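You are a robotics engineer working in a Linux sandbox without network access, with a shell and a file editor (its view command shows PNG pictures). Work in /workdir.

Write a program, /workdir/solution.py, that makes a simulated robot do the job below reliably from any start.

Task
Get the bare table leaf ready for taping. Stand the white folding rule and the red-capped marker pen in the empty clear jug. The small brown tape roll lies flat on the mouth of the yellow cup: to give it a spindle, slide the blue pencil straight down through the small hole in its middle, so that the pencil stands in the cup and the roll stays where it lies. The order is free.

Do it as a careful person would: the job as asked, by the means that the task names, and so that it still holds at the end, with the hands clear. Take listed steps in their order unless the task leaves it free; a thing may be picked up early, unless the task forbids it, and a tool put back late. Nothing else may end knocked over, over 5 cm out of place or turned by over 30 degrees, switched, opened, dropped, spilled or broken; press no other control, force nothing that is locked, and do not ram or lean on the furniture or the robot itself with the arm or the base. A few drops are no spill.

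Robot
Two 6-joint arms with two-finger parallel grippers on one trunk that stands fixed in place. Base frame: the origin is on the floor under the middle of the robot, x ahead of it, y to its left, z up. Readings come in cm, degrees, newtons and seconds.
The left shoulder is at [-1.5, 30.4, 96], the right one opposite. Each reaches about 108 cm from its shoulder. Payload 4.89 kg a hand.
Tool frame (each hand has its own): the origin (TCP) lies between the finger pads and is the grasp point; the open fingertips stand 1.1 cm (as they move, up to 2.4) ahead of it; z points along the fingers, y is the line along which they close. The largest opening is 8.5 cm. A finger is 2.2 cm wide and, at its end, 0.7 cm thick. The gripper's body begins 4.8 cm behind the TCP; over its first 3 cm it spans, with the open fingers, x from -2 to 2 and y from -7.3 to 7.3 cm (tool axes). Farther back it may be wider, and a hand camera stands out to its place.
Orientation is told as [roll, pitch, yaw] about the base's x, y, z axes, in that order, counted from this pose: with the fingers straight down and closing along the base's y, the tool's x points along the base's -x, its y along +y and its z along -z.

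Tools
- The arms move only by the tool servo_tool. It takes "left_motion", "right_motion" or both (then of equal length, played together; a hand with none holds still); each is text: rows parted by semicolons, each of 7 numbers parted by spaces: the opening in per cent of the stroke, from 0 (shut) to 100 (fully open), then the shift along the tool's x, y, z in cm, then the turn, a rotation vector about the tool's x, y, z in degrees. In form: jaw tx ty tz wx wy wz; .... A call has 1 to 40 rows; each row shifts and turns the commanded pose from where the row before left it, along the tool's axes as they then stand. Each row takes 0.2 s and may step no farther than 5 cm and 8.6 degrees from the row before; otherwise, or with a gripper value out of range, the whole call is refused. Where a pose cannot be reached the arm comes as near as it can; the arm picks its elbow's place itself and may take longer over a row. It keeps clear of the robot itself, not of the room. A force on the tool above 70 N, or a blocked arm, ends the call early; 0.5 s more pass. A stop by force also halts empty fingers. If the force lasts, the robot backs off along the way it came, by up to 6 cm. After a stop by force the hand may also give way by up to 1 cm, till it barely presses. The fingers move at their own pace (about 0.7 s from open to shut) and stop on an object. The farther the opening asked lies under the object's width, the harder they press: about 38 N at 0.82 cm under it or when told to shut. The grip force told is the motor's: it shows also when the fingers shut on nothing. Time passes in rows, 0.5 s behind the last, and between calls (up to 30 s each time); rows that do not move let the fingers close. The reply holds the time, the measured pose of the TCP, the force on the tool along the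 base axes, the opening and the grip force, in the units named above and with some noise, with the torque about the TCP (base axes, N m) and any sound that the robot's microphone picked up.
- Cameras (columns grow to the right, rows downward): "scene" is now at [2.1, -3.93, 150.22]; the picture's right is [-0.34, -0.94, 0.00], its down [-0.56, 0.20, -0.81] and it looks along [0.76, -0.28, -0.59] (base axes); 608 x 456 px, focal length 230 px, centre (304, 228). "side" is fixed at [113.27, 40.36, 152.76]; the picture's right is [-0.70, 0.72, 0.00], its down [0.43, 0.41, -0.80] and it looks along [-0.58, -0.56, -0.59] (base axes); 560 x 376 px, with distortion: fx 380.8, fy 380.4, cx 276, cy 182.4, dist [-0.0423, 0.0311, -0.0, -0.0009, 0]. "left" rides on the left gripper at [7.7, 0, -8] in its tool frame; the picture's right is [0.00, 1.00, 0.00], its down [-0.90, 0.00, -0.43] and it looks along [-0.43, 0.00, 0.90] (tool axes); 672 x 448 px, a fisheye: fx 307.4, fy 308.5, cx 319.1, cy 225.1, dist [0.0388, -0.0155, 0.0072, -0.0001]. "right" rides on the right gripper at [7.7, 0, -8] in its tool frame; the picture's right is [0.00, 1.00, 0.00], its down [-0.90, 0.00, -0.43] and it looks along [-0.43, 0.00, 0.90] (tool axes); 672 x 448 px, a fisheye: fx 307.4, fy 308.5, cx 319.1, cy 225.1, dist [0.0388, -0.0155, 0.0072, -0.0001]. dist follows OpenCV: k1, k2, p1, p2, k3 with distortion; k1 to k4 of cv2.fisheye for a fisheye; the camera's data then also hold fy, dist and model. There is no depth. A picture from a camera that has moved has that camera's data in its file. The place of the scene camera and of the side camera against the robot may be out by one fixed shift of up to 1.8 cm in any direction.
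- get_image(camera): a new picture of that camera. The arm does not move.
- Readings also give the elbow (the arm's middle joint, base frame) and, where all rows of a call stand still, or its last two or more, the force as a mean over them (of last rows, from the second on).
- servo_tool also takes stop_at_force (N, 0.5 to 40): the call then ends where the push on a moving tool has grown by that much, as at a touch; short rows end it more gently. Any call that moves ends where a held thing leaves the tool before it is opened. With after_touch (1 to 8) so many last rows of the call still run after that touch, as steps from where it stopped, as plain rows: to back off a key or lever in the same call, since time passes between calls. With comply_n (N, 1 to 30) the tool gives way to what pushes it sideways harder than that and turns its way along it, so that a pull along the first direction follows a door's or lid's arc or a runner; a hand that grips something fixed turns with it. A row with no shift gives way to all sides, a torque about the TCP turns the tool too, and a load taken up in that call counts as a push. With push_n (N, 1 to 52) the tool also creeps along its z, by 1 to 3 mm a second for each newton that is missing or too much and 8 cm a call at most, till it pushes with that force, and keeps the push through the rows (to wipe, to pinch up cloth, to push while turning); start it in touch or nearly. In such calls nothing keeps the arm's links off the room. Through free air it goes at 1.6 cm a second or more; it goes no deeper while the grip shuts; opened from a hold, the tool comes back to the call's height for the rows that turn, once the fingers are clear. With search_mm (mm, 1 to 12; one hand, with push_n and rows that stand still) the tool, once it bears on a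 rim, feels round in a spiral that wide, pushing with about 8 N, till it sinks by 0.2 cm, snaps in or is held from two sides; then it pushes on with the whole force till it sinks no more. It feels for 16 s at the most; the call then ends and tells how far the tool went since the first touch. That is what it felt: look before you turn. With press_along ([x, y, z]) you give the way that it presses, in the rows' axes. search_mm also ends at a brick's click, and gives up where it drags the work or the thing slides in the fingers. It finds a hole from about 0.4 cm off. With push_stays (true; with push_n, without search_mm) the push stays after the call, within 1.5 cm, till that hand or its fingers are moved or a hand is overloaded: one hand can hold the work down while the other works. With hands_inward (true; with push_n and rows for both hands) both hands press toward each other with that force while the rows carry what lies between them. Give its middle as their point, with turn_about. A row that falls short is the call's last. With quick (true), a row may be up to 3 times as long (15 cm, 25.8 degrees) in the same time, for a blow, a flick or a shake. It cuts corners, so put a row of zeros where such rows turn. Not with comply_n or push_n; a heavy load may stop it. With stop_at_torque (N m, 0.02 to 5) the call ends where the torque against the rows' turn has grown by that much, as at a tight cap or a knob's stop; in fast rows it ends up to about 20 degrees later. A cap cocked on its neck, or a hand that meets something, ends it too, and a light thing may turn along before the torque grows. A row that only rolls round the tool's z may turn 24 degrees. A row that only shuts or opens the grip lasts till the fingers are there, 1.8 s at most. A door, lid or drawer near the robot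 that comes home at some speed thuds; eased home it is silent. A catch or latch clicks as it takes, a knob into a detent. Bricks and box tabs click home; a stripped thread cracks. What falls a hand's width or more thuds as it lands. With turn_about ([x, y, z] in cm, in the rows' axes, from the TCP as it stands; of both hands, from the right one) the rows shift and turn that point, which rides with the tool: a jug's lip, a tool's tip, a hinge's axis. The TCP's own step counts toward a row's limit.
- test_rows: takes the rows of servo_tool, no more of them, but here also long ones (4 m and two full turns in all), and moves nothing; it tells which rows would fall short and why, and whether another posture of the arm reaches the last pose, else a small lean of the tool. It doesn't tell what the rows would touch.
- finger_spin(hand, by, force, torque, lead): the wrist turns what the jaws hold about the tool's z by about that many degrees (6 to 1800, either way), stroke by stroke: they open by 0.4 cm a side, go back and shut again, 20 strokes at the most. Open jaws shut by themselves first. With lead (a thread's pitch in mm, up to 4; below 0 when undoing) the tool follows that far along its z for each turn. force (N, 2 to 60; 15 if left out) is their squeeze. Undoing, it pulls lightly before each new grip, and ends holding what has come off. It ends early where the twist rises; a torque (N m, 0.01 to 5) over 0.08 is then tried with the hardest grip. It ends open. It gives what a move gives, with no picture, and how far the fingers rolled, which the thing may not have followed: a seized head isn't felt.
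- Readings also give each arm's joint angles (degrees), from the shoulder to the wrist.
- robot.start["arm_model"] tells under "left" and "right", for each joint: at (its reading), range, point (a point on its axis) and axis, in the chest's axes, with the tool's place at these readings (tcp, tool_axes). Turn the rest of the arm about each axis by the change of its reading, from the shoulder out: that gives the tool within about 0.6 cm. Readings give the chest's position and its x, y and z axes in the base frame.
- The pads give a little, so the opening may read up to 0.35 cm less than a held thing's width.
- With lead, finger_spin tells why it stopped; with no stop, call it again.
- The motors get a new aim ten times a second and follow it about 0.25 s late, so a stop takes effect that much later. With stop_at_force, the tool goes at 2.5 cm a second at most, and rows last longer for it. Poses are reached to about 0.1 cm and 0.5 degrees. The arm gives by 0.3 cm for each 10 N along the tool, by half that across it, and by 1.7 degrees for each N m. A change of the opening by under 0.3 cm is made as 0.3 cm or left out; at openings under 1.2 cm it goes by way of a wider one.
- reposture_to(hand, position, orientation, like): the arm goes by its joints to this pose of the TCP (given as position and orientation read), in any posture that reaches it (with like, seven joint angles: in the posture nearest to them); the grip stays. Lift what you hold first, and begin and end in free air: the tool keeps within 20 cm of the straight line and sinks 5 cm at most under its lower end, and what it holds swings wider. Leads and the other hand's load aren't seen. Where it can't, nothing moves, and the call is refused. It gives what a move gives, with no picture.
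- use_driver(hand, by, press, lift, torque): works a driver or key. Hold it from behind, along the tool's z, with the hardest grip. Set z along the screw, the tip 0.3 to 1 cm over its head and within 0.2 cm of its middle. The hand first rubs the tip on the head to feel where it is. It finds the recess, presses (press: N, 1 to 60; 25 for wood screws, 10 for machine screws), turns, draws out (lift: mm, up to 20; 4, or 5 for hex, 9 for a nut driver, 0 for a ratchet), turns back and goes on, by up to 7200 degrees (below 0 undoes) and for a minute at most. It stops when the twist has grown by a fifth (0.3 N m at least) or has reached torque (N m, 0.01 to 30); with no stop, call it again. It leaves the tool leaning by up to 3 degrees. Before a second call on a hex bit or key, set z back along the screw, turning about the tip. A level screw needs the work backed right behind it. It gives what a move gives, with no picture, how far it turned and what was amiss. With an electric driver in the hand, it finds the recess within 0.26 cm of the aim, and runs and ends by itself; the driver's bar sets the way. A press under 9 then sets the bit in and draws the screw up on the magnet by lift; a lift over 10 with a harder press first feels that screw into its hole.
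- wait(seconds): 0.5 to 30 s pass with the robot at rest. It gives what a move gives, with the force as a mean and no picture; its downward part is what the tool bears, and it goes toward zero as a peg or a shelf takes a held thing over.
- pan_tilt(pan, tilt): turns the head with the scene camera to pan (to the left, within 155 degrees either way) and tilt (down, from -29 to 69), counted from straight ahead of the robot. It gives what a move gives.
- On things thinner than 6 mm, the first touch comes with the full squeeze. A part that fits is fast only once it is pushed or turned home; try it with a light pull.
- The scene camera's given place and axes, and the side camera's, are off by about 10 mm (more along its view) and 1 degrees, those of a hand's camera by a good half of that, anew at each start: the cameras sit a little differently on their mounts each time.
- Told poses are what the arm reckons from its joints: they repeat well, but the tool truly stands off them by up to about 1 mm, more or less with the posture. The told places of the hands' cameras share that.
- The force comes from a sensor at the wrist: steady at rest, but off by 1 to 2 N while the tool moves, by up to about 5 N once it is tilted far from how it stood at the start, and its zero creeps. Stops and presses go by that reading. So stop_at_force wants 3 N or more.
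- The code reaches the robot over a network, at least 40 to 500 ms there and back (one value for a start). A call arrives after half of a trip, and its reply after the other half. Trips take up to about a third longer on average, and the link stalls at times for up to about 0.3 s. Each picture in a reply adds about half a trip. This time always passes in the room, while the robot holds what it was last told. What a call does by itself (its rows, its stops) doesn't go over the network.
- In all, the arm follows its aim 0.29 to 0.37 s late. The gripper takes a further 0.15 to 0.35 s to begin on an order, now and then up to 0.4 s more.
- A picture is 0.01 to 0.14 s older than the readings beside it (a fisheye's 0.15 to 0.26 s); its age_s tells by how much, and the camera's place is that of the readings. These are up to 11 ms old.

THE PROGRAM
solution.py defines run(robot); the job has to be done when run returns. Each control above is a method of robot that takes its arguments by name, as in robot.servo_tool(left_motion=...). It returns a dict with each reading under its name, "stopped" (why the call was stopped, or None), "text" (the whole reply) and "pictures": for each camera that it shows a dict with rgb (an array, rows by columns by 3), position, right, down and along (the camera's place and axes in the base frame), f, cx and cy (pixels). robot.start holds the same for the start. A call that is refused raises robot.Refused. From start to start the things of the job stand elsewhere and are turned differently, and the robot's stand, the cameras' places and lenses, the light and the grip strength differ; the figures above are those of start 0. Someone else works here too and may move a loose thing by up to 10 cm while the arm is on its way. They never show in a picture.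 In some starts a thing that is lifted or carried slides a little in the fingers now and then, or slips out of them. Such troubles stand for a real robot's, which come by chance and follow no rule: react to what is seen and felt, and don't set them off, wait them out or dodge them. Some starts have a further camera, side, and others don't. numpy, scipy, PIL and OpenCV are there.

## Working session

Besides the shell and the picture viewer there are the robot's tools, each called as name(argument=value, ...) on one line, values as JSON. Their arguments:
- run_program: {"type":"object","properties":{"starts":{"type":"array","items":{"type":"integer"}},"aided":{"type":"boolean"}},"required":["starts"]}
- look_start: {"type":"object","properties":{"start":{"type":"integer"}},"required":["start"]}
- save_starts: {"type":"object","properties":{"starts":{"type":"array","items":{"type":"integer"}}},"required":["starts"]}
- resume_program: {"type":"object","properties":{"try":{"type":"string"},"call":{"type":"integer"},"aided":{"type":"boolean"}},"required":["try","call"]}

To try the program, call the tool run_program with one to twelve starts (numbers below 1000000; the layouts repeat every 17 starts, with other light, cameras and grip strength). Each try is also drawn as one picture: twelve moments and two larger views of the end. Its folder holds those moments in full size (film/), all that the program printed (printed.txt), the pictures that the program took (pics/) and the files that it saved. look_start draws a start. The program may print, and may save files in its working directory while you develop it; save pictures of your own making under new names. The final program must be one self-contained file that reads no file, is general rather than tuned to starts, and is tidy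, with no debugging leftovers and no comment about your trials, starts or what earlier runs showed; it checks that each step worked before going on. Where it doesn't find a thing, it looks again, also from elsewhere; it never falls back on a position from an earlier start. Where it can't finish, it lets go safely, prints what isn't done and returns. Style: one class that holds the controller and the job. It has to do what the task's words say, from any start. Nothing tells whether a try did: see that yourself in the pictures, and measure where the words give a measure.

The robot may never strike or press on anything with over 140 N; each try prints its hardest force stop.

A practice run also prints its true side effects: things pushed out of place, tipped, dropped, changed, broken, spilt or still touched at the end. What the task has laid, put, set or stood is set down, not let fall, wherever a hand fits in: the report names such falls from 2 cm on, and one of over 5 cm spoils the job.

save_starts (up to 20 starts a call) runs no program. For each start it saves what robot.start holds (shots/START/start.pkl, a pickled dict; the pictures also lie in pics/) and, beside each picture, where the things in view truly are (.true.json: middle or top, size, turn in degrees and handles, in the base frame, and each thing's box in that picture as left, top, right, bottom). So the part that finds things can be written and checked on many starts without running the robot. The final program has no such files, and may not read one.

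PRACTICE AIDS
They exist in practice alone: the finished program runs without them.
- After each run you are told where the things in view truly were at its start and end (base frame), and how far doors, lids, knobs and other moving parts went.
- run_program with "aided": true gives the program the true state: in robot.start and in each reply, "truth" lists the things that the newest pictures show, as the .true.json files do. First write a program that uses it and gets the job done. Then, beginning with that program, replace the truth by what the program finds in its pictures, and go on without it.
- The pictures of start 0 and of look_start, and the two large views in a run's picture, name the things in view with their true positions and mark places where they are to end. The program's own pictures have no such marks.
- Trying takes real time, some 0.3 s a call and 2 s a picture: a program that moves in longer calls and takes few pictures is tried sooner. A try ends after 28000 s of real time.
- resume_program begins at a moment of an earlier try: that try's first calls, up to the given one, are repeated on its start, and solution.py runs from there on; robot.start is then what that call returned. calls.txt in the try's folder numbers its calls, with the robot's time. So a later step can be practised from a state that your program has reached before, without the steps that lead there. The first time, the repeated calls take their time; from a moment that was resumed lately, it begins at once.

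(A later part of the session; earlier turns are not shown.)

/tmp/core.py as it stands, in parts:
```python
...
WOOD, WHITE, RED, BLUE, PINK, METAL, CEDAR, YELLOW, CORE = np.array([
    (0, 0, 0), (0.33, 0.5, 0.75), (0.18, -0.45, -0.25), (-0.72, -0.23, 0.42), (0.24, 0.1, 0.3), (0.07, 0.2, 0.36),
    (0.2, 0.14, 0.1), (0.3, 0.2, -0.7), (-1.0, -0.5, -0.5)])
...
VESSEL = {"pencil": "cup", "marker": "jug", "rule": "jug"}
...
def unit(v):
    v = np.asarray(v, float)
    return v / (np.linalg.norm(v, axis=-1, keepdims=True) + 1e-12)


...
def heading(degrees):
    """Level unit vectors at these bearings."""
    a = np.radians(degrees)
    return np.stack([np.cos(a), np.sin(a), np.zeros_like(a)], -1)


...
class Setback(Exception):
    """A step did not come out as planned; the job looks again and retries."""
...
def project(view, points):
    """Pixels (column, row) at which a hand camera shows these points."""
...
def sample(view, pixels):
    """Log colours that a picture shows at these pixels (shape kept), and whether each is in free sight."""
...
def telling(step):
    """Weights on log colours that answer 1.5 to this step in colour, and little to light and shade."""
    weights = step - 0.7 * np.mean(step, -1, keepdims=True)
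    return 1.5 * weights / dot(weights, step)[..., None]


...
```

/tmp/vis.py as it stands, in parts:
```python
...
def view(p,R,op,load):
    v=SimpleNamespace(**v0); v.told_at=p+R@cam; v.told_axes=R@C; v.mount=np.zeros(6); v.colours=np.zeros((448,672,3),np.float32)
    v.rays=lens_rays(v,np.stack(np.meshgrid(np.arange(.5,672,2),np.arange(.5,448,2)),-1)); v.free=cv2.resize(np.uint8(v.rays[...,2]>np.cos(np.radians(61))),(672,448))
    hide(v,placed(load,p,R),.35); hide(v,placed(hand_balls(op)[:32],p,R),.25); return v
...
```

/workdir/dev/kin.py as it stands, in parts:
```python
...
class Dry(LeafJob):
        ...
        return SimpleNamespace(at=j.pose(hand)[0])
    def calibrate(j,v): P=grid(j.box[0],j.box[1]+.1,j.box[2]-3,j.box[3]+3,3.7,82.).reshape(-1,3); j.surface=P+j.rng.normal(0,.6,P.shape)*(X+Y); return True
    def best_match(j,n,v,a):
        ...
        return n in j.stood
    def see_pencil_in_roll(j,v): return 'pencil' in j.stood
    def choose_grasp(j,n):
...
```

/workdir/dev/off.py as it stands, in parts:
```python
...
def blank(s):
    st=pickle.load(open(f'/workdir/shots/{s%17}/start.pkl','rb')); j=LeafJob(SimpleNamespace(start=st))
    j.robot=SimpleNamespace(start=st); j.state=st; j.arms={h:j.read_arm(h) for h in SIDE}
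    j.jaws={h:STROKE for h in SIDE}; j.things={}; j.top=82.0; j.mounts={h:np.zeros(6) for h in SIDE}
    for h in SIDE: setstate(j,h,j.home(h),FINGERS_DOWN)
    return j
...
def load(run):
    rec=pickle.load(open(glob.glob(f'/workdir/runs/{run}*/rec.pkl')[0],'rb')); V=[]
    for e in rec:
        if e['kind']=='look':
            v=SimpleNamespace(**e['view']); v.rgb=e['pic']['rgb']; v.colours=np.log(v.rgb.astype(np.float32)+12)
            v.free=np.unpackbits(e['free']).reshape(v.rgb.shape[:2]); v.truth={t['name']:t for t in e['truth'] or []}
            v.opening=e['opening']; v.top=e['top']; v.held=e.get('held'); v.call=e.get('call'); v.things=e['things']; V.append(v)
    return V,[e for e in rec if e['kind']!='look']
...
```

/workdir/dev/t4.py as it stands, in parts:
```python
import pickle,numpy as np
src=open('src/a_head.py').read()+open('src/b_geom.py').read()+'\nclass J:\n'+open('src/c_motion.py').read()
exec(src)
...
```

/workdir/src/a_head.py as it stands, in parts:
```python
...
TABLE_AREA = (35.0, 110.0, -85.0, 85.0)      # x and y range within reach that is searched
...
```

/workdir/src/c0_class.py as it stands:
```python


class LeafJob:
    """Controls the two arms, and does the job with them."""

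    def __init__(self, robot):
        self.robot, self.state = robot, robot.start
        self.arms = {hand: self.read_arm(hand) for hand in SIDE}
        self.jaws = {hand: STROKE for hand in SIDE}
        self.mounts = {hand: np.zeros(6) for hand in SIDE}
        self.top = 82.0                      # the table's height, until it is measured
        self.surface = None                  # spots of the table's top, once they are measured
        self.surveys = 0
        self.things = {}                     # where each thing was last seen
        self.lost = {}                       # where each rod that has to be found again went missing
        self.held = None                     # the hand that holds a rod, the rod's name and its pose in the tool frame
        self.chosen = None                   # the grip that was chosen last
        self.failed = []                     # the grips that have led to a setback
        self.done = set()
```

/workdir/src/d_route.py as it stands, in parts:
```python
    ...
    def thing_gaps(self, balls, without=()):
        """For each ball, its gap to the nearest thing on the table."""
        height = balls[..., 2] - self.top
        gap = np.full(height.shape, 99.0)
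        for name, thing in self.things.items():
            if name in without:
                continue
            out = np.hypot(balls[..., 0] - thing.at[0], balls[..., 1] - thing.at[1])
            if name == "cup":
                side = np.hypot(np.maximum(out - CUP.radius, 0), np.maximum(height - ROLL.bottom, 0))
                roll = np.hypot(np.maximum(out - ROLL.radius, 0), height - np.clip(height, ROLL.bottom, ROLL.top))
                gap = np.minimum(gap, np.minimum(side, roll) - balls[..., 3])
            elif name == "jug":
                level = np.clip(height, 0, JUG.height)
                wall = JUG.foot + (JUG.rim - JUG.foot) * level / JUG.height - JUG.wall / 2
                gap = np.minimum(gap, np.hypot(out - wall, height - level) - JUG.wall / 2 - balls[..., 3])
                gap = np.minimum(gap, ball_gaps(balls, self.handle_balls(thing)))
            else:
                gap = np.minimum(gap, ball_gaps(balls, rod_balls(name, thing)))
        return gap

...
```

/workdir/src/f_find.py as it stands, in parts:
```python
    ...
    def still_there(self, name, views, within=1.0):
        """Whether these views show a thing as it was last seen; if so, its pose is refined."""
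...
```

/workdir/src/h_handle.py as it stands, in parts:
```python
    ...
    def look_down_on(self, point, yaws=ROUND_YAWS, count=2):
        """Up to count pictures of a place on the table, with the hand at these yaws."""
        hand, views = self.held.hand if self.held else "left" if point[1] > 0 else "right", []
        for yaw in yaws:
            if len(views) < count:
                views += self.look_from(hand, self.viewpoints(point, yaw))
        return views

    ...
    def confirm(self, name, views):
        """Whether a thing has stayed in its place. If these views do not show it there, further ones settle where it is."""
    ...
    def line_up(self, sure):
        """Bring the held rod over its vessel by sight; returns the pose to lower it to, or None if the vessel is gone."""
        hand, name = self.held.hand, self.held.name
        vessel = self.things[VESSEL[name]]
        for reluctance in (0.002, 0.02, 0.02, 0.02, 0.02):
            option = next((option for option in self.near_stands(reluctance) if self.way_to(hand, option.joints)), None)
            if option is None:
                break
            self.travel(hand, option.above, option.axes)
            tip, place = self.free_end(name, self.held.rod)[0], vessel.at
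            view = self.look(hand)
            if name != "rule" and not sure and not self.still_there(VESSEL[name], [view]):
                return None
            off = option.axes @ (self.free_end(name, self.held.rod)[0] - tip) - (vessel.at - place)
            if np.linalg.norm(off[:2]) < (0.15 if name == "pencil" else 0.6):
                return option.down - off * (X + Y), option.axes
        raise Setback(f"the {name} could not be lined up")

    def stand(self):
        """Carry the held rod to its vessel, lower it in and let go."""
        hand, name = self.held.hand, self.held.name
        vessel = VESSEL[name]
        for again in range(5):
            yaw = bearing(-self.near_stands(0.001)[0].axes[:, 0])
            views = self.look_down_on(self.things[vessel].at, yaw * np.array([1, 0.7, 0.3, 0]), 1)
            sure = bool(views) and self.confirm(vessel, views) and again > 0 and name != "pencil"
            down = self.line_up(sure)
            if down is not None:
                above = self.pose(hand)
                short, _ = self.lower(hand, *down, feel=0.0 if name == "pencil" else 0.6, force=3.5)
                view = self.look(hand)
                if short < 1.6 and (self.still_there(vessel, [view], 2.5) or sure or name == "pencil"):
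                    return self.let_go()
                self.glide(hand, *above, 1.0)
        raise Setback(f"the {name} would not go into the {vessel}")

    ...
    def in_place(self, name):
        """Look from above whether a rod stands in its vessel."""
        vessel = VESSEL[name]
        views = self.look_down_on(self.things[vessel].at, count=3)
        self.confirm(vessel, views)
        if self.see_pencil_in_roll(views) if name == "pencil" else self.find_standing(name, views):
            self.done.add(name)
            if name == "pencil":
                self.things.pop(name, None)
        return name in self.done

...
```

```bash
cd /workdir; python3 - <<'EOF'
def sub(f,a,b,c=1):
    s=open(f).read(); assert s.count(a)>=1,(f,a); open(f,'w').write(s.replace(a,b) if c==0 else s.replace(a,b,c))
sub('src/f_find.py','''    def see_pencil_in_roll(''','''    def see_cup(self, view):
        """Whether the cup's yellow shows from flank to flank where it should; serves when the roll's core is hidden."""
        foot = self.things["cup"].at
        side = unit(np.cross(Z, foot - view.told_at))
        points = foot + np.array([1.5, 4.0])[:, None, None] * Z + np.array([-2.0, 2.0, -4.6, 4.6])[:, None] * side
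        yellow = sample(view, project(view, points))[0] @ telling(YELLOW)
        return yellow[:, :2].min() - yellow[:, 2:].max() > 0.3

    def see_pencil_in_roll(''')
sub('src/h_handle.py','''                if short < 1.6 and (self.still_there(vessel, [view], 2.5) or sure or name == "pencil"):
''','''                if short < 1.6 and (sure or self.see_vessel(vessel, view)):
''')
sub('src/f_find.py','''    def see_cup(self, view):
        """Whether the cup's yellow shows from flank to flank where it should; serves when the roll's core is hidden."""
        foot =''','''    def see_vessel(self, name, view):
        """Whether a hand that is down at a vessel still sees it there. Of the cup, it can only see the yellow flanks."""
        if name == "jug":
            return self.still_there(name, [view], 2.5)
        foot =''')
sub('src/h_handle.py',''' and again > 0 and name != "pencil"''',''' and again > 0''')
sub('src/h_handle.py','''if name != "rule" and not sure and not self.still_there(VESSEL[name], [view]):''','''if (name == "pencil" or name == "marker" and not sure) and not self.still_there(VESSEL[name], [view]):''')
sub('src/h_handle.py','''        views = self.look_down_on(self.things[vessel].at, count=3)
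        self.confirm(vessel, views)
''','''        views = self.look_down_on(self.things[vessel].at, count=3)
        if not self.confirm(vessel, views):
            views = self.look_down_on(self.things[vessel].at, count=3)
        if not views:
            raise Setback(f"no hand can look into the {vessel}")
''')
sub('dev/kin.py',"    def see_pencil_in_roll","    def see_vessel(j,n,v): return j.still_there(n,[v],2.5)\n    def see_pencil_in_roll")
EOF
cd dev; cat > t16.py <<'EOF'
from off import *
for run in ['010_start0','010_start3','010_start4','010_start5','010_start6','010_start7']+[f'012_start{k}' for k in range(8,17)]:
    V,E=load(run); j=blank(int(run.split('start')[1]))
    for v in V:
        if v.held is not None and v.held.name=='pencil' and 'cup' in v.things:
            c=v.things['cup'].at; p=v.tool[0]
            if np.hypot(*(p-c)[:2])<3 and p[2]<108:
                def f(c):
                    j.things={'cup':SimpleNamespace(at=c)}; return j.see_vessel('cup',v)
                foot=c; side = unit(np.cross(Z, foot - v.told_at))
                points = foot + np.array([1.5, 4.0])[:, None, None] * Z + np.array([-2.0, 2.0, -4.6, 4.6])[:, None] * side
                y = sample(v, project(v, points))[0] @ telling(YELLOW)
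                print(run,'%.2f'%(y[:, :2].min() - y[:, 2:].max()),[int(sum(f(c+r*h) for h in heading(np.arange(0,360,15.)))) for r in (0.3,1,2,3,5,8)])
EOF
python3 t16.py; bash build.sh
```

```text
010_start0 1.15 [24, 24, 6, 2, 2, 1]
010_start3 1.09 [24, 24, 7, 2, 2, 1]
010_start4 1.40 [24, 24, 6, 3, 1, 1]
010_start5 0.79 [24, 22, 7, 3, 2, 1]
010_start6 1.18 [24, 24, 7, 2, 2, 1]
010_start7 1.19 [24, 24, 7, 3, 1, 1]
012_start8 1.17 [24, 24, 6, 3, 1, 1]
012_start9 1.00 [24, 24, 6, 2, 1, 0]
012_start11 1.42 [24, 24, 7, 2, 2, 0]
012_start13 0.87 [24, 24, 7, 2, 0, 0]
012_start14 1.31 [24, 23, 6, 3, 1, 0]
012_start15 1.35 [24, 24, 7, 2, 2, 1]
012_start16 0.94 [24, 24, 6, 2, 1, 1]
```

run_program(starts=[10,11,12,13,2], aided=true)

```text
start 10: the program ran to its end; ended at 323 s after 144 calls; force stops 0; side effects: none; picture: runs/013_start10/film.png
truly, at the start (base frame, cm): marker pen middle [75.7, -9.1, 82.9], turned 2.0 degrees; measuring jug middle [77.4, -33.5, 89.2], turned 96.0 degrees; folding rule middle [57.9, -31.6, 83.7], turned 77.0 degrees; pencil middle [61.8, 40.5, 82.4], turned 121.0 degrees; wetting cup middle [80.0, -16.4, 90.3], turned -79.0 degrees; small tape roll middle [80.0, -16.4, 99.3], turned -79.0 degrees
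truly, at the end (base frame, cm): marker pen middle [78.5, -32.9, 89.0], turned -120.0 degrees; measuring jug middle [77.4, -33.5, 89.2], turned 96.0 degrees; folding rule middle [80.6, -37.6, 94.2], turned -47.0 degrees; pencil middle [80.2, -16.6, 91.0], turned 117.0 degrees; wetting cup middle [80.0, -16.4, 90.3], turned -79.0 degrees; brown trimmed offcut middle [46.4, -82.2, 86.1], turned 90.0 degrees

start 11: the program ran to its end; ended at 344 s after 166 calls; force stops 0; side effects: none; picture: runs/013_start11/film.png
truly, at the start (base frame, cm): marker pen middle [58.4, -36.1, 82.9], turned 88.0 degrees; measuring jug middle [80.0, -38.9, 89.2], turned -7.0 degrees; folding rule middle [76.2, -58.8, 83.7], turned 30.0 degrees; pencil middle [80.0, 17.5, 82.4], turned 103.0 degrees; wetting cup middle [64.4, 0.0, 90.3], turned 93.0 degrees; small tape roll middle [64.4, 0.0, 99.3], turned 93.0 degrees
truly, at the end (base frame, cm): marker pen middle [80.2, -41.3, 89.1], turned 119.0 degrees; measuring jug middle [80.0, -38.9, 89.2], turned -7.0 degrees; folding rule middle [81.3, -35.7, 94.2], turned -131.0 degrees; pencil middle [64.5, -0.3, 91.0], turned 109.0 degrees; wetting cup middle [64.4, 0.0, 90.3], turned 93.0 degrees
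slip x1

start 12: the program ran to its end; ended at 341 s after 160 calls; force stops 0; side effects: none; picture: runs/013_start12/film.png
truly, at the start (base frame, cm): marker pen middle [65.5, 6.8, 82.9], turned 96.0 degrees; measuring jug middle [77.8, -16.2, 89.2], turned 27.0 degrees; folding rule middle [61.8, -38.0, 83.7], turned -38.0 degrees; pencil middle [59.8, 48.4, 82.4], turned 159.0 degrees; wetting cup middle [64.1, 34.2, 90.3], turned -90.0 degrees; small tape roll middle [64.1, 34.2, 99.3], turned -90.0 degrees
truly, at the end (base frame, cm): marker pen middle [78.3, -18.5, 89.0], turned 136.0 degrees; measuring jug middle [77.8, -16.2, 89.2], turned 28.0 degrees; folding rule middle [72.5, -15.9, 94.2], turned -12.0 degrees; pencil middle [64.3, 33.9, 91.0], turned 139.0 degrees; wetting cup middle [64.1, 34.2, 90.3], turned -90.0 degrees; small tape roll middle [64.1, 34.2, 99.3], turned -90.0 degrees; brown trimmed offcut middle [46.4, -82.2, 86.1], turned 90.0 degrees

start 13: the program ran to its end; ended at 384 s after 180 calls; force stops 0; side effects: none; picture: runs/013_start13/film.png
truly, at the start (base frame, cm): marker pen middle [52.7, -26.5, 82.9], turned -148.0 degrees; measuring jug middle [68.9, -44.7, 89.2], turned -79.0 degrees; folding rule middle [48.8, -48.7, 83.7], turned 87.0 degrees; pencil middle [48.4, 22.0, 82.4], turned 130.0 degrees; wetting cup middle [64.6, -2.4, 90.3], turned 165.0 degrees; small tape roll middle [64.6, -2.4, 99.3], turned 165.0 degrees
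truly, at the end (base frame, cm): marker pen middle [70.6, -41.3, 89.1], turned -135.0 degrees; measuring jug middle [68.9, -44.7, 89.2], turned -79.0 degrees; folding rule middle [65.0, -45.1, 94.1], turned -151.0 degrees; pencil middle [64.7, -2.6, 91.0], turned 138.0 degrees; wetting cup middle [64.6, -2.4, 90.3], turned 165.0 degrees; brown trimmed offcut middle [36.4, -77.2, 86.1], turned 90.0 degrees; pale trimmed offcut middle [47.8, -77.2, 86.1], turned 90.0 degrees; short tan trimmed offcut middle [59.3, -77.2, 86.1], turned 90.0 degrees

start 2: the program ran to its end; ended at 401 s after 160 calls; force stops 0; side effects: none; picture: runs/013_start2/film.png
truly, at the start (base frame, cm): marker pen middle [75.5, -17.4, 82.9], turned -115.0 degrees; measuring jug middle [59.2, -26.3, 89.2], turned 141.0 degrees; folding rule middle [61.4, -58.9, 83.7], turned -74.0 degrees; pencil middle [82.2, 30.9, 82.4], turned 83.0 degrees; wetting cup middle [52.4, 6.1, 90.3], turned -151.0 degrees; small tape roll middle [52.4, 6.1, 99.3], turned -151.0 degrees
truly, at the end (base frame, cm): marker pen middle [62.5, -29.2, 88.9], turned -38.0 degrees; measuring jug middle [59.2, -26.3, 89.2], turned 141.0 degrees; folding rule middle [63.4, -24.5, 94.2], turned 48.0 degrees; pencil middle [52.3, 6.1, 91.0], turned 121.0 degrees; wetting cup middle [52.4, 6.1, 90.3], turned -151.0 degrees
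slid rule 0.7
```

View /workdir/runs/013_start12/film.png

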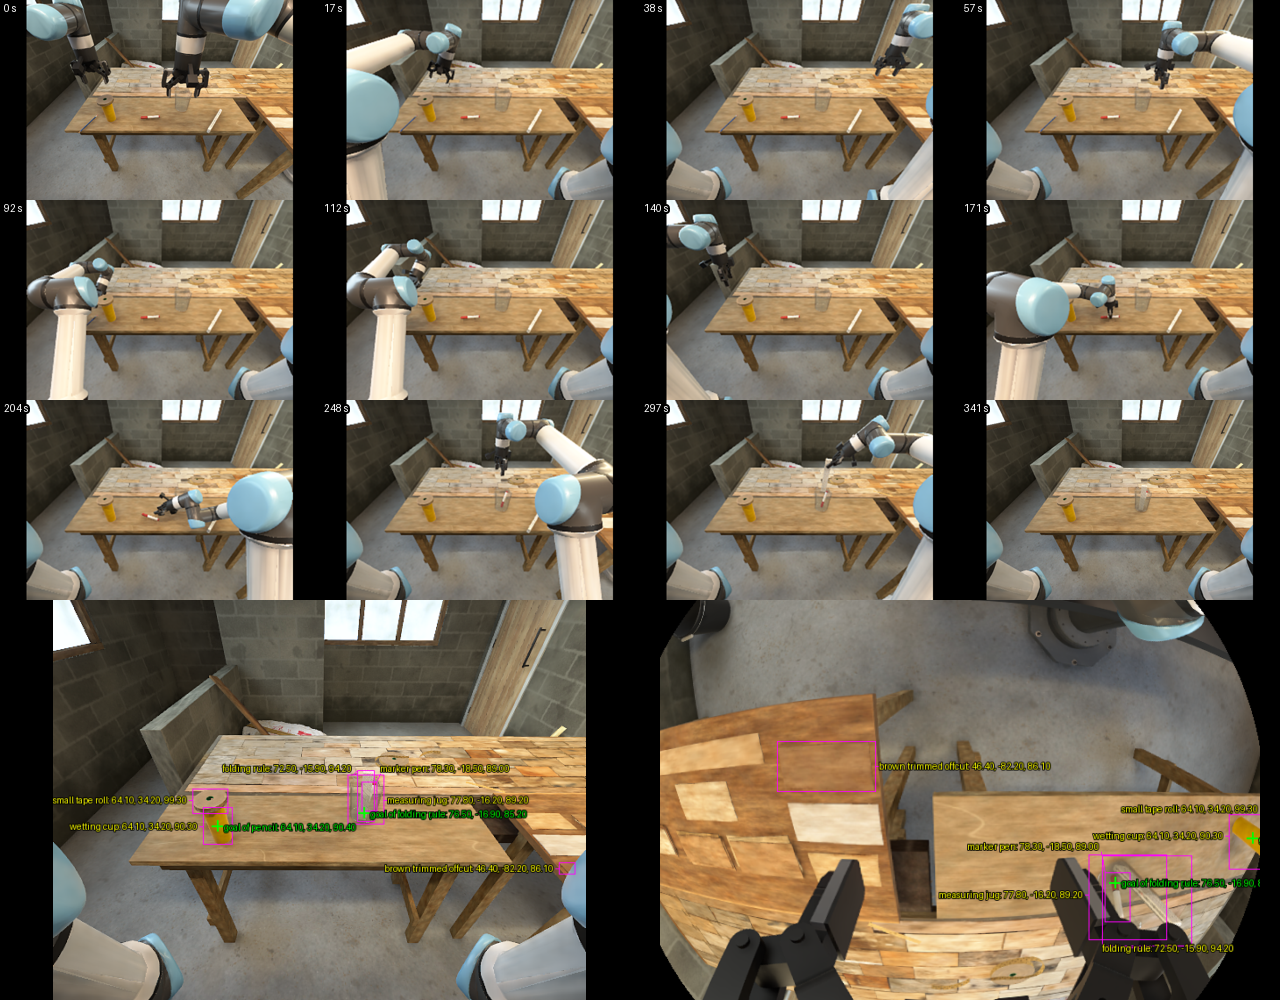

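```bash
cd /workdir; cat > dev/ed.py <<'EOF'
def sub(f,a,b,c=1):
    f='/workdir/'+f; s=open(f).read(); assert s.count(a)>=1,(f,a); open(f,'w').write(s.replace(a,b) if c==0 else s.replace(a,b,c))
EOF
cd dev; python3 - <<'EOF'
from ed import sub
sub('src/d_route.py','''        """For each ball, its gap to the nearest thing on the table."""
        height = balls[..., 2] - self.top
        gap = np.full(height.shape, 99.0)
''','''        """For each ball, its gap to the nearest thing on the table or to the furniture beyond the table's ends."""
        height = balls[..., 2] - self.top
        inside = np.minimum(balls[..., 1] - self.ends[0], self.ends[1] - balls[..., 1])
        gap = np.hypot(np.maximum(inside, 0), np.maximum(height - NEIGHBOURS, 0)) - balls[..., 3]
''')
sub('src/a_head.py',"HANDY =","NEIGHBOURS = 5.0                             # by which furniture beside the table may be higher\nHANDY =")
sub('src/c0_class.py',"        self.surveys = 0\n","        self.ends = TABLE_AREA[2:]           # the range of y in which there is no other furniture\n        self.surveys = 0\n")
sub('src/e_calib.py',"< 0.25]\n","< 0.25]\n        self.ends = np.percentile(self.surface[:, 1], (1, 99)) + (-11, 11)\n")
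sub('dev/kin.py',"*(X+Y); return True","*(X+Y); j.ends=(j.box[2]-8,j.box[3]+8); return True")
EOF
K='[0],0,0,0' bash par.sh kin.py; bash build.sh
```

```text
0 0 ok 173s plan 0s p:l46 m:r50 r:r50
1 0 ok 191s plan 1s p:l0>6 p:l54 m:r50 r:r50
2 0 ok 193s plan 2s p:l54 m:r0>0 m:r50 r:r40
3 0 ok 188s plan 1s p:l0>0 p:l54 m:l50 r:r50
4 0 ok 197s plan 1s p:l0>0 p:l54 m:r50 r:r50
5 0 ok 194s plan 1s p:l54 m:l0>4 m:l50 r:r50
6 0 ok 242s plan 1s p:l0>0 p:l54 m:l0>6 m:r50 r:r0>7 r:r50
7 0 ok 202s plan 1s p:l0>0 p:l54 m:r50 r:r50
8 0 ok 171s plan 1s p:l54 m:r50 r:r50
9 0 ok 195s plan 1s p:l54 m:r50 r:r50
10 0 ok 171s plan 0s p:l46 m:r50 r:r50
11 0 ok 167s plan 0s p:r46 m:r50 r:r50
12 0 ok 187s plan 2s p:l54 m:l0>0 m:r50 r:r50
13 0 ok 189s plan 1s p:l0>0 p:l54 m:r50 r:r50
14 0 ok 173s plan 0s p:l50 m:r50 r:r50
15 0 ok 195s plan 1s p:l0>5 p:l54 m:r50 r:r50
16 0 ok 194s plan 1s p:l0>0 p:l54 m:r50 r:l50
```

run_program(starts=[34,35,36,37,38,39,40,41,42,43,44,45], aided=true)

```text
start 34: the program ran to its end; ended at 307 s after 141 calls; force stops 0; side effects: none; picture: runs/014_start34/film.png
truly, at the start (base frame, cm): marker pen middle [65.1, -20.1, 82.9], turned -91.0 degrees; measuring jug middle [78.6, -34.6, 89.2], turned -83.0 degrees; folding rule middle [64.3, -55.7, 83.7], turned -39.0 degrees; pencil middle [74.6, 16.3, 82.4], turned -44.0 degrees; wetting cup middle [80.6, -4.0, 90.3], turned 52.0 degrees; small tape roll middle [80.6, -4.0, 99.3], turned 52.0 degrees
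truly, at the end (base frame, cm): marker pen middle [80.3, -31.8, 88.9], turned -150.0 degrees; measuring jug middle [78.6, -34.6, 89.2], turned -83.0 degrees; folding rule middle [74.2, -33.3, 94.2], turned 1.0 degrees; pencil middle [80.8, -4.2, 91.0], turned 160.0 degrees; wetting cup middle [80.6, -4.0, 90.3], turned 52.0 degrees; brown trimmed offcut middle [46.4, -82.2, 86.1], turned 90.0 degrees

start 35: the program ran to its end; ended at 782 s after 362 calls; force stops 0; side effects: none; picture: runs/014_start35/film.png
truly, at the start (base frame, cm): marker pen middle [52.9, 3.0, 82.9], turned -73.0 degrees; measuring jug middle [71.6, -14.6, 89.2], turned 145.0 degrees; folding rule middle [74.7, -47.3, 83.7], turned 138.0 degrees; pencil middle [74.0, 37.9, 82.4], turned -144.0 degrees; wetting cup middle [56.6, 15.8, 90.3], turned -44.0 degrees; small tape roll middle [56.6, 15.8, 99.3], turned -44.0 degrees
truly, at the end (base frame, cm): marker pen middle [75.5, -17.2, 89.0], turned -40.0 degrees; measuring jug middle [71.6, -14.6, 89.2], turned 145.0 degrees; folding rule middle [69.2, -14.5, 93.9], turned 167.0 degrees; pencil middle [56.5, 15.7, 91.0], turned 179.0 degrees; wetting cup middle [56.6, 15.8, 90.3], turned -44.0 degrees; brown trimmed offcut middle [41.4, -82.2, 86.1], turned 90.0 degrees; pale trimmed offcut middle [52.8, -82.2, 86.1], turned 90.0 degrees
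Setback: the marker does not show in the jug. x1; Setback: the marker is nowhere to be seen. x4; Not done: the marker does not stand in the jug. x1

start 36: the program ran to its end; ended at 461 s after 212 calls; force stops 0; side effects: none; picture: runs/014_start36/film.png
truly, at the start (base frame, cm): marker pen middle [75.5, -17.4, 82.9], turned -115.0 degrees; measuring jug middle [59.2, -26.3, 89.2], turned 141.0 degrees; folding rule middle [61.4, -58.9, 83.7], turned -74.0 degrees; pencil middle [82.2, 30.9, 82.4], turned 83.0 degrees; wetting cup middle [52.4, 6.1, 90.3], turned -151.0 degrees; small tape roll middle [52.4, 6.1, 99.3], turned -151.0 degrees
truly, at the end (base frame, cm): marker pen middle [61.4, -29.4, 88.9], turned -62.0 degrees; measuring jug middle [59.2, -26.3, 89.2], turned 141.0 degrees; folding rule middle [56.6, -25.1, 94.2], turned -30.0 degrees; pencil middle [52.3, 5.8, 91.0], turned 90.0 degrees; wetting cup middle [52.4, 6.1, 90.3], turned -151.0 degrees
slip x2

start 37: the program ran to its end; ended at 443 s after 196 calls; force stops 0; side effects: none; picture: runs/014_start37/film.png
truly, at the start (base frame, cm): marker pen middle [63.2, 24.2, 82.9], turned -95.0 degrees; measuring jug middle [75.8, -0.7, 89.2], turned 71.0 degrees; folding rule middle [57.9, -19.1, 83.7], turned 114.0 degrees; pencil middle [73.2, 50.3, 82.4], turned -148.0 degrees; wetting cup middle [82.8, 21.8, 90.3], turned 76.0 degrees; small tape roll middle [82.8, 21.8, 99.3], turned 76.0 degrees
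truly, at the end (base frame, cm): marker pen middle [78.1, -1.2, 89.1], turned -166.0 degrees; measuring jug middle [75.8, -0.7, 89.2], turned 71.0 degrees; folding rule middle [71.4, -1.9, 94.1], turned -177.0 degrees; pencil middle [82.9, 21.8, 91.0], turned 175.0 degrees; wetting cup middle [82.8, 21.8, 90.3], turned 76.0 degrees
slip x2

start 38: the program ran to its end; ended at 328 s after 144 calls; force stops 0; side effects: none; picture: runs/014_start38/film.png
truly, at the start (base frame, cm): marker pen middle [57.7, -7.3, 82.9], turned 117.0 degrees; measuring jug middle [71.4, -29.9, 89.2], turned 80.0 degrees; folding rule middle [59.5, -59.5, 83.7], turned 10.0 degrees; pencil middle [52.0, 29.8, 82.4], turned -117.0 degrees; wetting cup middle [59.9, 15.0, 90.3], turned -176.0 degrees; small tape roll middle [59.9, 15.0, 99.3], turned -176.0 degrees
truly, at the end (base frame, cm): marker pen middle [73.2, -30.2, 89.0], turned 31.0 degrees; measuring jug middle [71.4, -29.9, 89.2], turned 80.0 degrees; folding rule middle [67.3, -29.6, 94.2], turned 156.0 degrees; pencil middle [59.9, 15.3, 91.0], turned -57.0 degrees; wetting cup middle [59.9, 15.0, 90.3], turned -176.0 degrees; brown trimmed offcut middle [41.4, -82.2, 86.1], turned 90.0 degrees; pale trimmed offcut middle [52.8, -82.2, 86.1], turned 90.0 degrees

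start 39: the program ran to its end; ended at 379 s after 165 calls; force stops 0; side effects: none; picture: runs/014_start39/film.png
truly, at the start (base frame, cm): marker pen middle [77.7, 15.6, 82.9], turned 147.0 degrees; measuring jug middle [76.8, -2.5, 89.2], turned 87.0 degrees; folding rule middle [68.2, -24.7, 83.7], turned 88.0 degrees; pencil middle [78.2, 46.2, 82.4], turned -83.0 degrees; wetting cup middle [58.1, 24.9, 90.3], turned 38.0 degrees; small tape roll middle [58.1, 24.9, 99.3], turned 38.0 degrees
truly, at the end (base frame, cm): marker pen middle [79.6, -3.4, 89.1], turned 19.0 degrees; measuring jug middle [76.8, -2.5, 89.2], turned 87.0 degrees; folding rule middle [74.5, -7.7, 94.1], turned 49.0 degrees; pencil middle [58.3, 25.2, 91.0], turned -96.0 degrees; wetting cup middle [58.1, 24.9, 90.3], turned 38.0 degrees; brown trimmed offcut middle [46.4, -77.2, 86.1], turned 90.0 degrees; pale trimmed offcut middle [57.8, -77.2, 86.1], turned 90.0 degrees

start 40: the program ran to its end; ended at 520 s after 211 calls; force stops 0; side effects: none; picture: runs/014_start40/film.png
truly, at the start (base frame, cm): marker pen middle [80.6, 9.4, 82.9], turned -145.0 degrees; measuring jug middle [65.3, -3.9, 89.2], turned -173.0 degrees; folding rule middle [62.2, -29.1, 83.7], turned -93.0 degrees; pencil middle [79.3, 60.9, 82.4], turned -176.0 degrees; wetting cup middle [70.7, 31.9, 90.3], turned -175.0 degrees; small tape roll middle [70.7, 31.9, 99.3], turned -175.0 degrees
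truly, at the end (base frame, cm): marker pen middle [67.4, -1.3, 89.0], turned 74.0 degrees; measuring jug middle [65.2, -3.9, 89.2], turned -172.0 degrees; folding rule middle [63.9, -6.7, 94.2], turned -137.0 degrees; pencil middle [70.8, 32.0, 91.0], turned -142.0 degrees; wetting cup middle [70.7, 31.9, 90.3], turned -175.0 degrees; brown trimmed offcut middle [46.4, -77.2, 86.1], turned 90.0 degrees; pale trimmed offcut middle [57.8, -77.2, 86.1], turned 90.0 degrees
slip x1; slid rule 0.6

start 41: the program ran to its end; ended at 1030 s after 537 calls; force stops 0; side effects: marker on the floor; picture: runs/014_start41/film.png
truly, at the start (base frame, cm): marker pen middle [60.6, -11.9, 82.9], turned 5.0 degrees; measuring jug middle [72.0, -34.8, 89.2], turned -154.0 degrees; folding rule middle [64.2, -48.6, 83.7], turned 170.0 degrees; pencil middle [56.8, 6.7, 82.4], turned -179.0 degrees; wetting cup middle [78.2, 11.8, 90.3], turned -111.0 degrees
truly, at the end (base frame, cm): marker pen middle [28.1, -14.0, 0.9], turned -177.0 degrees; measuring jug middle [75.4, -29.0, 89.2], turned -154.0 degrees; folding rule middle [78.7, -25.0, 93.9], turned 68.0 degrees; pencil middle [78.5, 11.7, 91.0], turned 160.0 degrees; wetting cup middle [78.2, 11.8, 90.3], turned -111.0 degrees; brown trimmed offcut middle [41.4, -77.2, 86.1], turned 90.0 degrees; pale trimmed offcut middle [52.8, -77.2, 86.1], turned 90.0 degrees
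slip x1; Setback: the marker is nowhere to be seen. x4; Setback: the rule does not show in the jug. x1; Setback: the rule is nowhere to be seen. x4; Not done: the marker does not stand in the jug. x1; Not done: the rule does not stand in the jug. x1; moved jug 6.7; slid rule 0.6

start 42: the program ran to its end; ended at 463 s after 224 calls; force stops 0; side effects: none; picture: runs/014_start42/film.png
truly, at the start (base frame, cm): marker pen middle [55.6, 0.7, 82.9], turned 131.0 degrees; measuring jug middle [68.8, -21.5, 89.2], turned -42.0 degrees; folding rule middle [70.5, -49.0, 83.7], turned 50.0 degrees; pencil middle [79.5, 32.1, 82.4], turned 94.0 degrees; wetting cup middle [63.1, 14.5, 90.3], turned -136.0 degrees; small tape roll middle [63.1, 14.5, 99.3], turned -136.0 degrees
truly, at the end (base frame, cm): marker pen middle [69.4, -18.7, 89.0], turned 46.0 degrees; measuring jug middle [68.8, -21.5, 89.2], turned -42.0 degrees; folding rule middle [64.0, -22.4, 94.2], turned 27.0 degrees; pencil middle [63.3, 14.3, 91.0], turned 111.0 degrees; wetting cup middle [63.1, 14.5, 90.3], turned -136.0 degrees; brown trimmed offcut middle [41.4, -87.2, 86.1], turned 90.0 degrees
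slip x4

start 43: the program ran to its end; ended at 472 s after 215 calls; force stops 0; side effects: folding rule is still touched; picture: runs/014_start43/film.png
truly, at the start (base frame, cm): marker pen middle [51.0, 17.1, 82.9], turned -49.0 degrees; measuring jug middle [68.0, 8.5, 89.2], turned 18.0 degrees; folding rule middle [64.6, -28.3, 83.7], turned -143.0 degrees; pencil middle [51.8, 52.5, 82.4], turned -22.0 degrees; wetting cup middle [68.7, 25.0, 90.3], turned -148.0 degrees; small tape roll middle [68.7, 25.0, 99.3], turned -148.0 degrees
truly, at the end (base frame, cm): marker pen middle [67.8, 10.8, 89.1], turned -116.0 degrees; measuring jug middle [67.9, 8.3, 89.2], turned 20.0 degrees; folding rule middle [35.7, 60.1, 113.2], turned 0.0 degrees; pencil middle [68.9, 25.0, 91.0], turned -150.0 degrees; wetting cup middle [68.7, 25.0, 90.3], turned -148.0 degrees
slip x3; Setback: the rule could not be lined up. x1; Setback: there is no way to put the rule back. x13; Not done: the rule does not stand in the jug. x1; slid marker 0.5; slid rule 0.5

start 44: the program ran to its end; ended at 350 s after 161 calls; force stops 0; side effects: none; picture: runs/014_start44/film.png
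truly, at the start (base frame, cm): marker pen middle [75.7, -9.1, 82.9], turned 2.0 degrees; measuring jug middle [77.4, -33.5, 89.2], turned 96.0 degrees; folding rule middle [57.9, -31.6, 83.7], turned 77.0 degrees; pencil middle [61.8, 40.5, 82.4], turned 121.0 degrees; wetting cup middle [80.0, -16.4, 90.3], turned -79.0 degrees; small tape roll middle [80.0, -16.4, 99.3], turned -79.0 degrees
truly, at the end (base frame, cm): marker pen middle [78.9, -32.5, 89.1], turned -119.0 degrees; measuring jug middle [77.4, -33.5, 89.2], turned 96.0 degrees; folding rule middle [74.0, -37.0, 94.1], turned -152.0 degrees; pencil middle [79.9, -16.4, 91.0], turned 126.0 degrees; wetting cup middle [80.0, -16.4, 90.3], turned -79.0 degrees; brown trimmed offcut middle [46.4, -82.2, 86.1], turned 90.0 degrees

start 45: the program ran to its end; ended at 330 s after 155 calls; force stops 0; side effects: none; picture: runs/014_start45/film.png
truly, at the start (base frame, cm): marker pen middle [58.4, -36.1, 82.9], turned 88.0 degrees; measuring jug middle [80.0, -38.8, 89.2], turned -7.0 degrees; folding rule middle [76.2, -58.8, 83.7], turned 30.0 degrees; pencil middle [80.0, 17.5, 82.4], turned 103.0 degrees; wetting cup middle [64.4, 0.0, 90.3], turned 93.0 degrees; small tape roll middle [64.4, 0.0, 99.3], turned 93.0 degrees
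truly, at the end (base frame, cm): marker pen middle [80.2, -41.2, 89.1], turned 120.0 degrees; measuring jug middle [80.0, -38.8, 89.2], turned -7.0 degrees; folding rule middle [74.3, -38.8, 94.1], turned -5.0 degrees; pencil middle [64.4, 0.0, 91.0], turned 136.0 degrees; wetting cup middle [64.4, 0.0, 90.3], turned 93.0 degrees
```

```bash
cd /workdir/runs; grep -n "" 014_start43/log.txt | sed -n '/choose_grasp (rule/,$p' | cut -c1-220 | head -60; echo ----; grep -E "standing|let_go|TRUTH|still_there" 014_start35/log.txt | cut -c1-200 | tail -22
```

```text
57: 245.6 [113] choose_grasp (rule) = ({hand=right end=-1 tilt=50 inset=4.00}, None)
58: 262.7 [118] find_lying rule [31] = ({at=[64.68 -28.38 83.74] along=[0.80 0.60 0.00]}, 0.85)
59: 262.7 [118] confirm (rule, 1 views) = True
60: 269.2 [120] lower (right, [57.56 -33.74 84.85], M) = (-0.01, None) 4.35
61: 273.1 [124] find_held_rule [32] = ({at=[4.93 0.00 7.53] along=[0.65 0.00 0.76]}, 0.95)
62: 273.1 [113] take (rule, {hand=right end=-1 tilt=50 inset=4.00}) = True
63: 273.1    STOP stopped in row 13 (right hand): the held thing left the tool; the commanded pose is now the measured one [[-1.1, 0.9, -1.0]]
64: 273.1    SOUND [125] ['heard: thud']
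65: 277.6 [113] put_in (rule) SETBACK the right hand stopped: stopped in row 13 (right hand): the held thing left the tool; the commanded pose is now the measured one
66: 286.1    TRUTH [130] rule None -> [64.0, -27.4, 82.8] -140.0 90
67: 290.9 [133] find_lying rule [33, 34] = ({at=[64.13 -27.52 82.89] along=[0.76 0.65 0.00]}, 0.86)
68: 290.9 [127] locate (rule) = None
69: 290.9 [133] choose_grasp (rule) = ({hand=right end=-1 tilt=50 inset=4.00}, None)
70: 301.4 [137] find_lying rule [35] = ({at=[64.13 -27.50 82.89] along=[0.76 0.65 0.00]}, 0.87)
71: 301.4 [137] confirm (rule, 1 views) = True
72: 307.9 [139] lower (right, [57.41 -33.21 84.77], M) = (-0.02, None) 6.05
73: 311.6 [143] find_held_rule [36] = ({at=[4.23 0.00 7.96] along=[0.64 0.00 0.77]}, 0.96)
74: 311.6 [133] take (rule, {hand=right end=-1 tilt=50 inset=4.00}) = True
75: 317.9 [146] find_held_rule [37] = ({at=[4.27 0.00 8.04] along=[0.67 0.00 0.74]}, 0.61)
76: 317.9    STOP stopped in row 7 (right hand): the held thing left the tool; the commanded pose is now the measured one [[-0.7, 0.5, -1.4]]
77: 317.9    SOUND [147] ['heard: thud']
78: 321.5 [125] put_in (rule) SETBACK the right hand stopped: stopped in row 7 (right hand): the held thing left the tool; the commanded pose is now the measured one
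79: 327.9    TRUTH [151] rule None -> [65.6, -24.4, 82.8] -166.0 90
80: 332.8 [154] find_lying rule [38, 39] = ({at=[65.75 -24.47 82.89] along=[0.97 0.25 0.00]}, 0.83)
81: 332.8 [148] locate (rule) = None
82: 332.8 [154] choose_grasp (rule) = ({hand=left end=-1 tilt=50 inset=4.00}, None)
83: 348.6 [159] find_lying rule [40] = ({at=[65.76 -24.25 82.89] along=[0.97 0.25 0.00]}, 0.86)
84: 348.6 [159] confirm (rule, 1 views) = True
85: 355.4 [161] lower (left, [57.22 -26.48 84.77], M) = (-0.06, None) 6.05
86: 359.1 [165] find_held_rule [41] = ({at=[4.29 0.00 7.94] along=[0.64 0.00 0.77]}, 0.93)
87: 359.1 [154] take (rule, {hand=left end=-1 tilt=50 inset=4.00}) = True
88: 359.1    STOP stopped in row 6 (left hand): the held thing left the tool; the commanded pose is now the measured one [[2.7, -0.3, -0.3]]
89: 362.4 [147] put_in (rule) SETBACK the left hand stopped: stopped in row 6 (left hand): the held thing left the tool; the commanded pose is now the measured one
90: 379.2    TRUTH [172] rule None -> [65.4, -24.4, 82.8] -165.0 90
91: 384.1 [175] find_lying rule [42, 43] = ({at=[65.49 -24.44 82.89] along=[0.97 0.26 0.00]}, 0.85)
92: 384.1 [168] locate (rule) = None
93: 384.1 [175] choose_grasp (rule) = ({hand=left end=-1 tilt=50 inset=4.00}, None)
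94: 399.8 [180] find_lying rule [44] = ({at=[65.59 -24.18 82.89] along=[0.97 0.26 0.00]}, 0.85)
95: 399.8 [180] confirm (rule, 1 views) = True
96: 406.3 [182] lower (left, [57.07 -26.47 84.77], M) = (0.01, None) 5.99
97: 410.0 [186] find_held_rule [45] = ({at=[4.24 0.00 7.94] along=[0.64 0.00 0.76]}, 0.93)
98: 410.0 [175] take (rule, {hand=left end=-1 tilt=50 inset=4.00}) = True
99: 416.3 [189] find_held_rule [46] = ({at=[4.35 0.00 8.10] along=[0.67 0.00 0.74]}, 0.54)
100: 424.9 [192] find_held_rule [47] = ({at=[2.53 0.00 4.35] along=[0.82 0.00 0.58]}, 0.31)
101: 424.9 [192] find_vessel jug [47] = ({at=[66.63 8.25 82.04] handle=18.53}, 0.46)
102: 424.9 [192] confirm (jug, 1 views) = True
103: 430.9    SLID [195] rule [ 4.16 -0.03  7.95] -> [ 4.55 -0.19  7.62]
104: 430.9 [195] find_held_rule [48] = ({at=[4.35 0.00 5.39] along=[0.83 0.00 0.55]}, 0.42)
105: 434.6 [198] find_held_rule [49] = ({at=[0.82 0.00 7.43] along=[0.30 0.00 0.95]}, 0.41)
106: 439.9 [201] find_held_rule [50] = ({at=[2.09 0.00 7.33] along=[0.48 0.00 0.88]}, 0.32)
107: 443.9 [204] find_held_rule [51] = ({at=[2.50 0.00 4.37] along=[0.81 0.00 0.59]}, 0.30)
108: 449.2 [207] find_held_rule [52] = ({at=[0.48 0.00 7.41] along=[0.25 0.00 0.97]}, 0.42)
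109: 449.2 [192] line_up (False) SETBACK the rule could not be lined up
110: 449.2 [166] put_in (rule) SETBACK the rule could not be lined up
111: 452.6 [207] put_in (rule) SETBACK there is no way to put the rule back
112: 454.8 [208] put_in (rule) SETBACK there is no way to put the rule back
113: 456.9 [209] put_in (rule) SETBACK there is no way to put the rule back
114: 458.9 [210] put_in (rule) SETBACK there is no way to put the rule back
115: 461.0 [211] put_in (rule) SETBACK there is no way to put the rule back
116: 463.1 [212] put_in (rule) SETBACK there is no way to put the rule back
----
 132.9 [55] let_go () = None
 139.9    TRUTH [61] pencil None -> [73.8, 37.9, 82.4] -84.0 0
 190.7 [81] let_go () = None
 196.7    TRUTH [86] pencil None -> [56.5, 15.7, 91.0] 179.0 90
 243.8 [109] still_there jug [26] = False
 279.6 [122] let_go () = None
 283.7    TRUTH [127] marker None -> [75.0, -17.1, 88.8] -34.0 65
 293.9 [133] find_standing marker [31, 32, 33] = False
 324.1 [148] find_standing marker [36, 37, 38] = False
 420.9 [195] find_standing marker [51, 52, 53] = False
 519.0 [242] find_standing marker [66, 67, 68] = False
 616.7 [289] find_standing marker [81, 82, 83] = False
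 751.1    TRUTH [350] marker [75.0, -17.1, 88.8] -> [75.4, -17.1, 88.9] -39.0 68
 758.3 [350] let_go () = None
 765.5    TRUTH [355] rule None -> [69.2, -14.5, 93.9] 167.0 90
 775.5 [361] find_standing rule [102, 103, 104] = True
```

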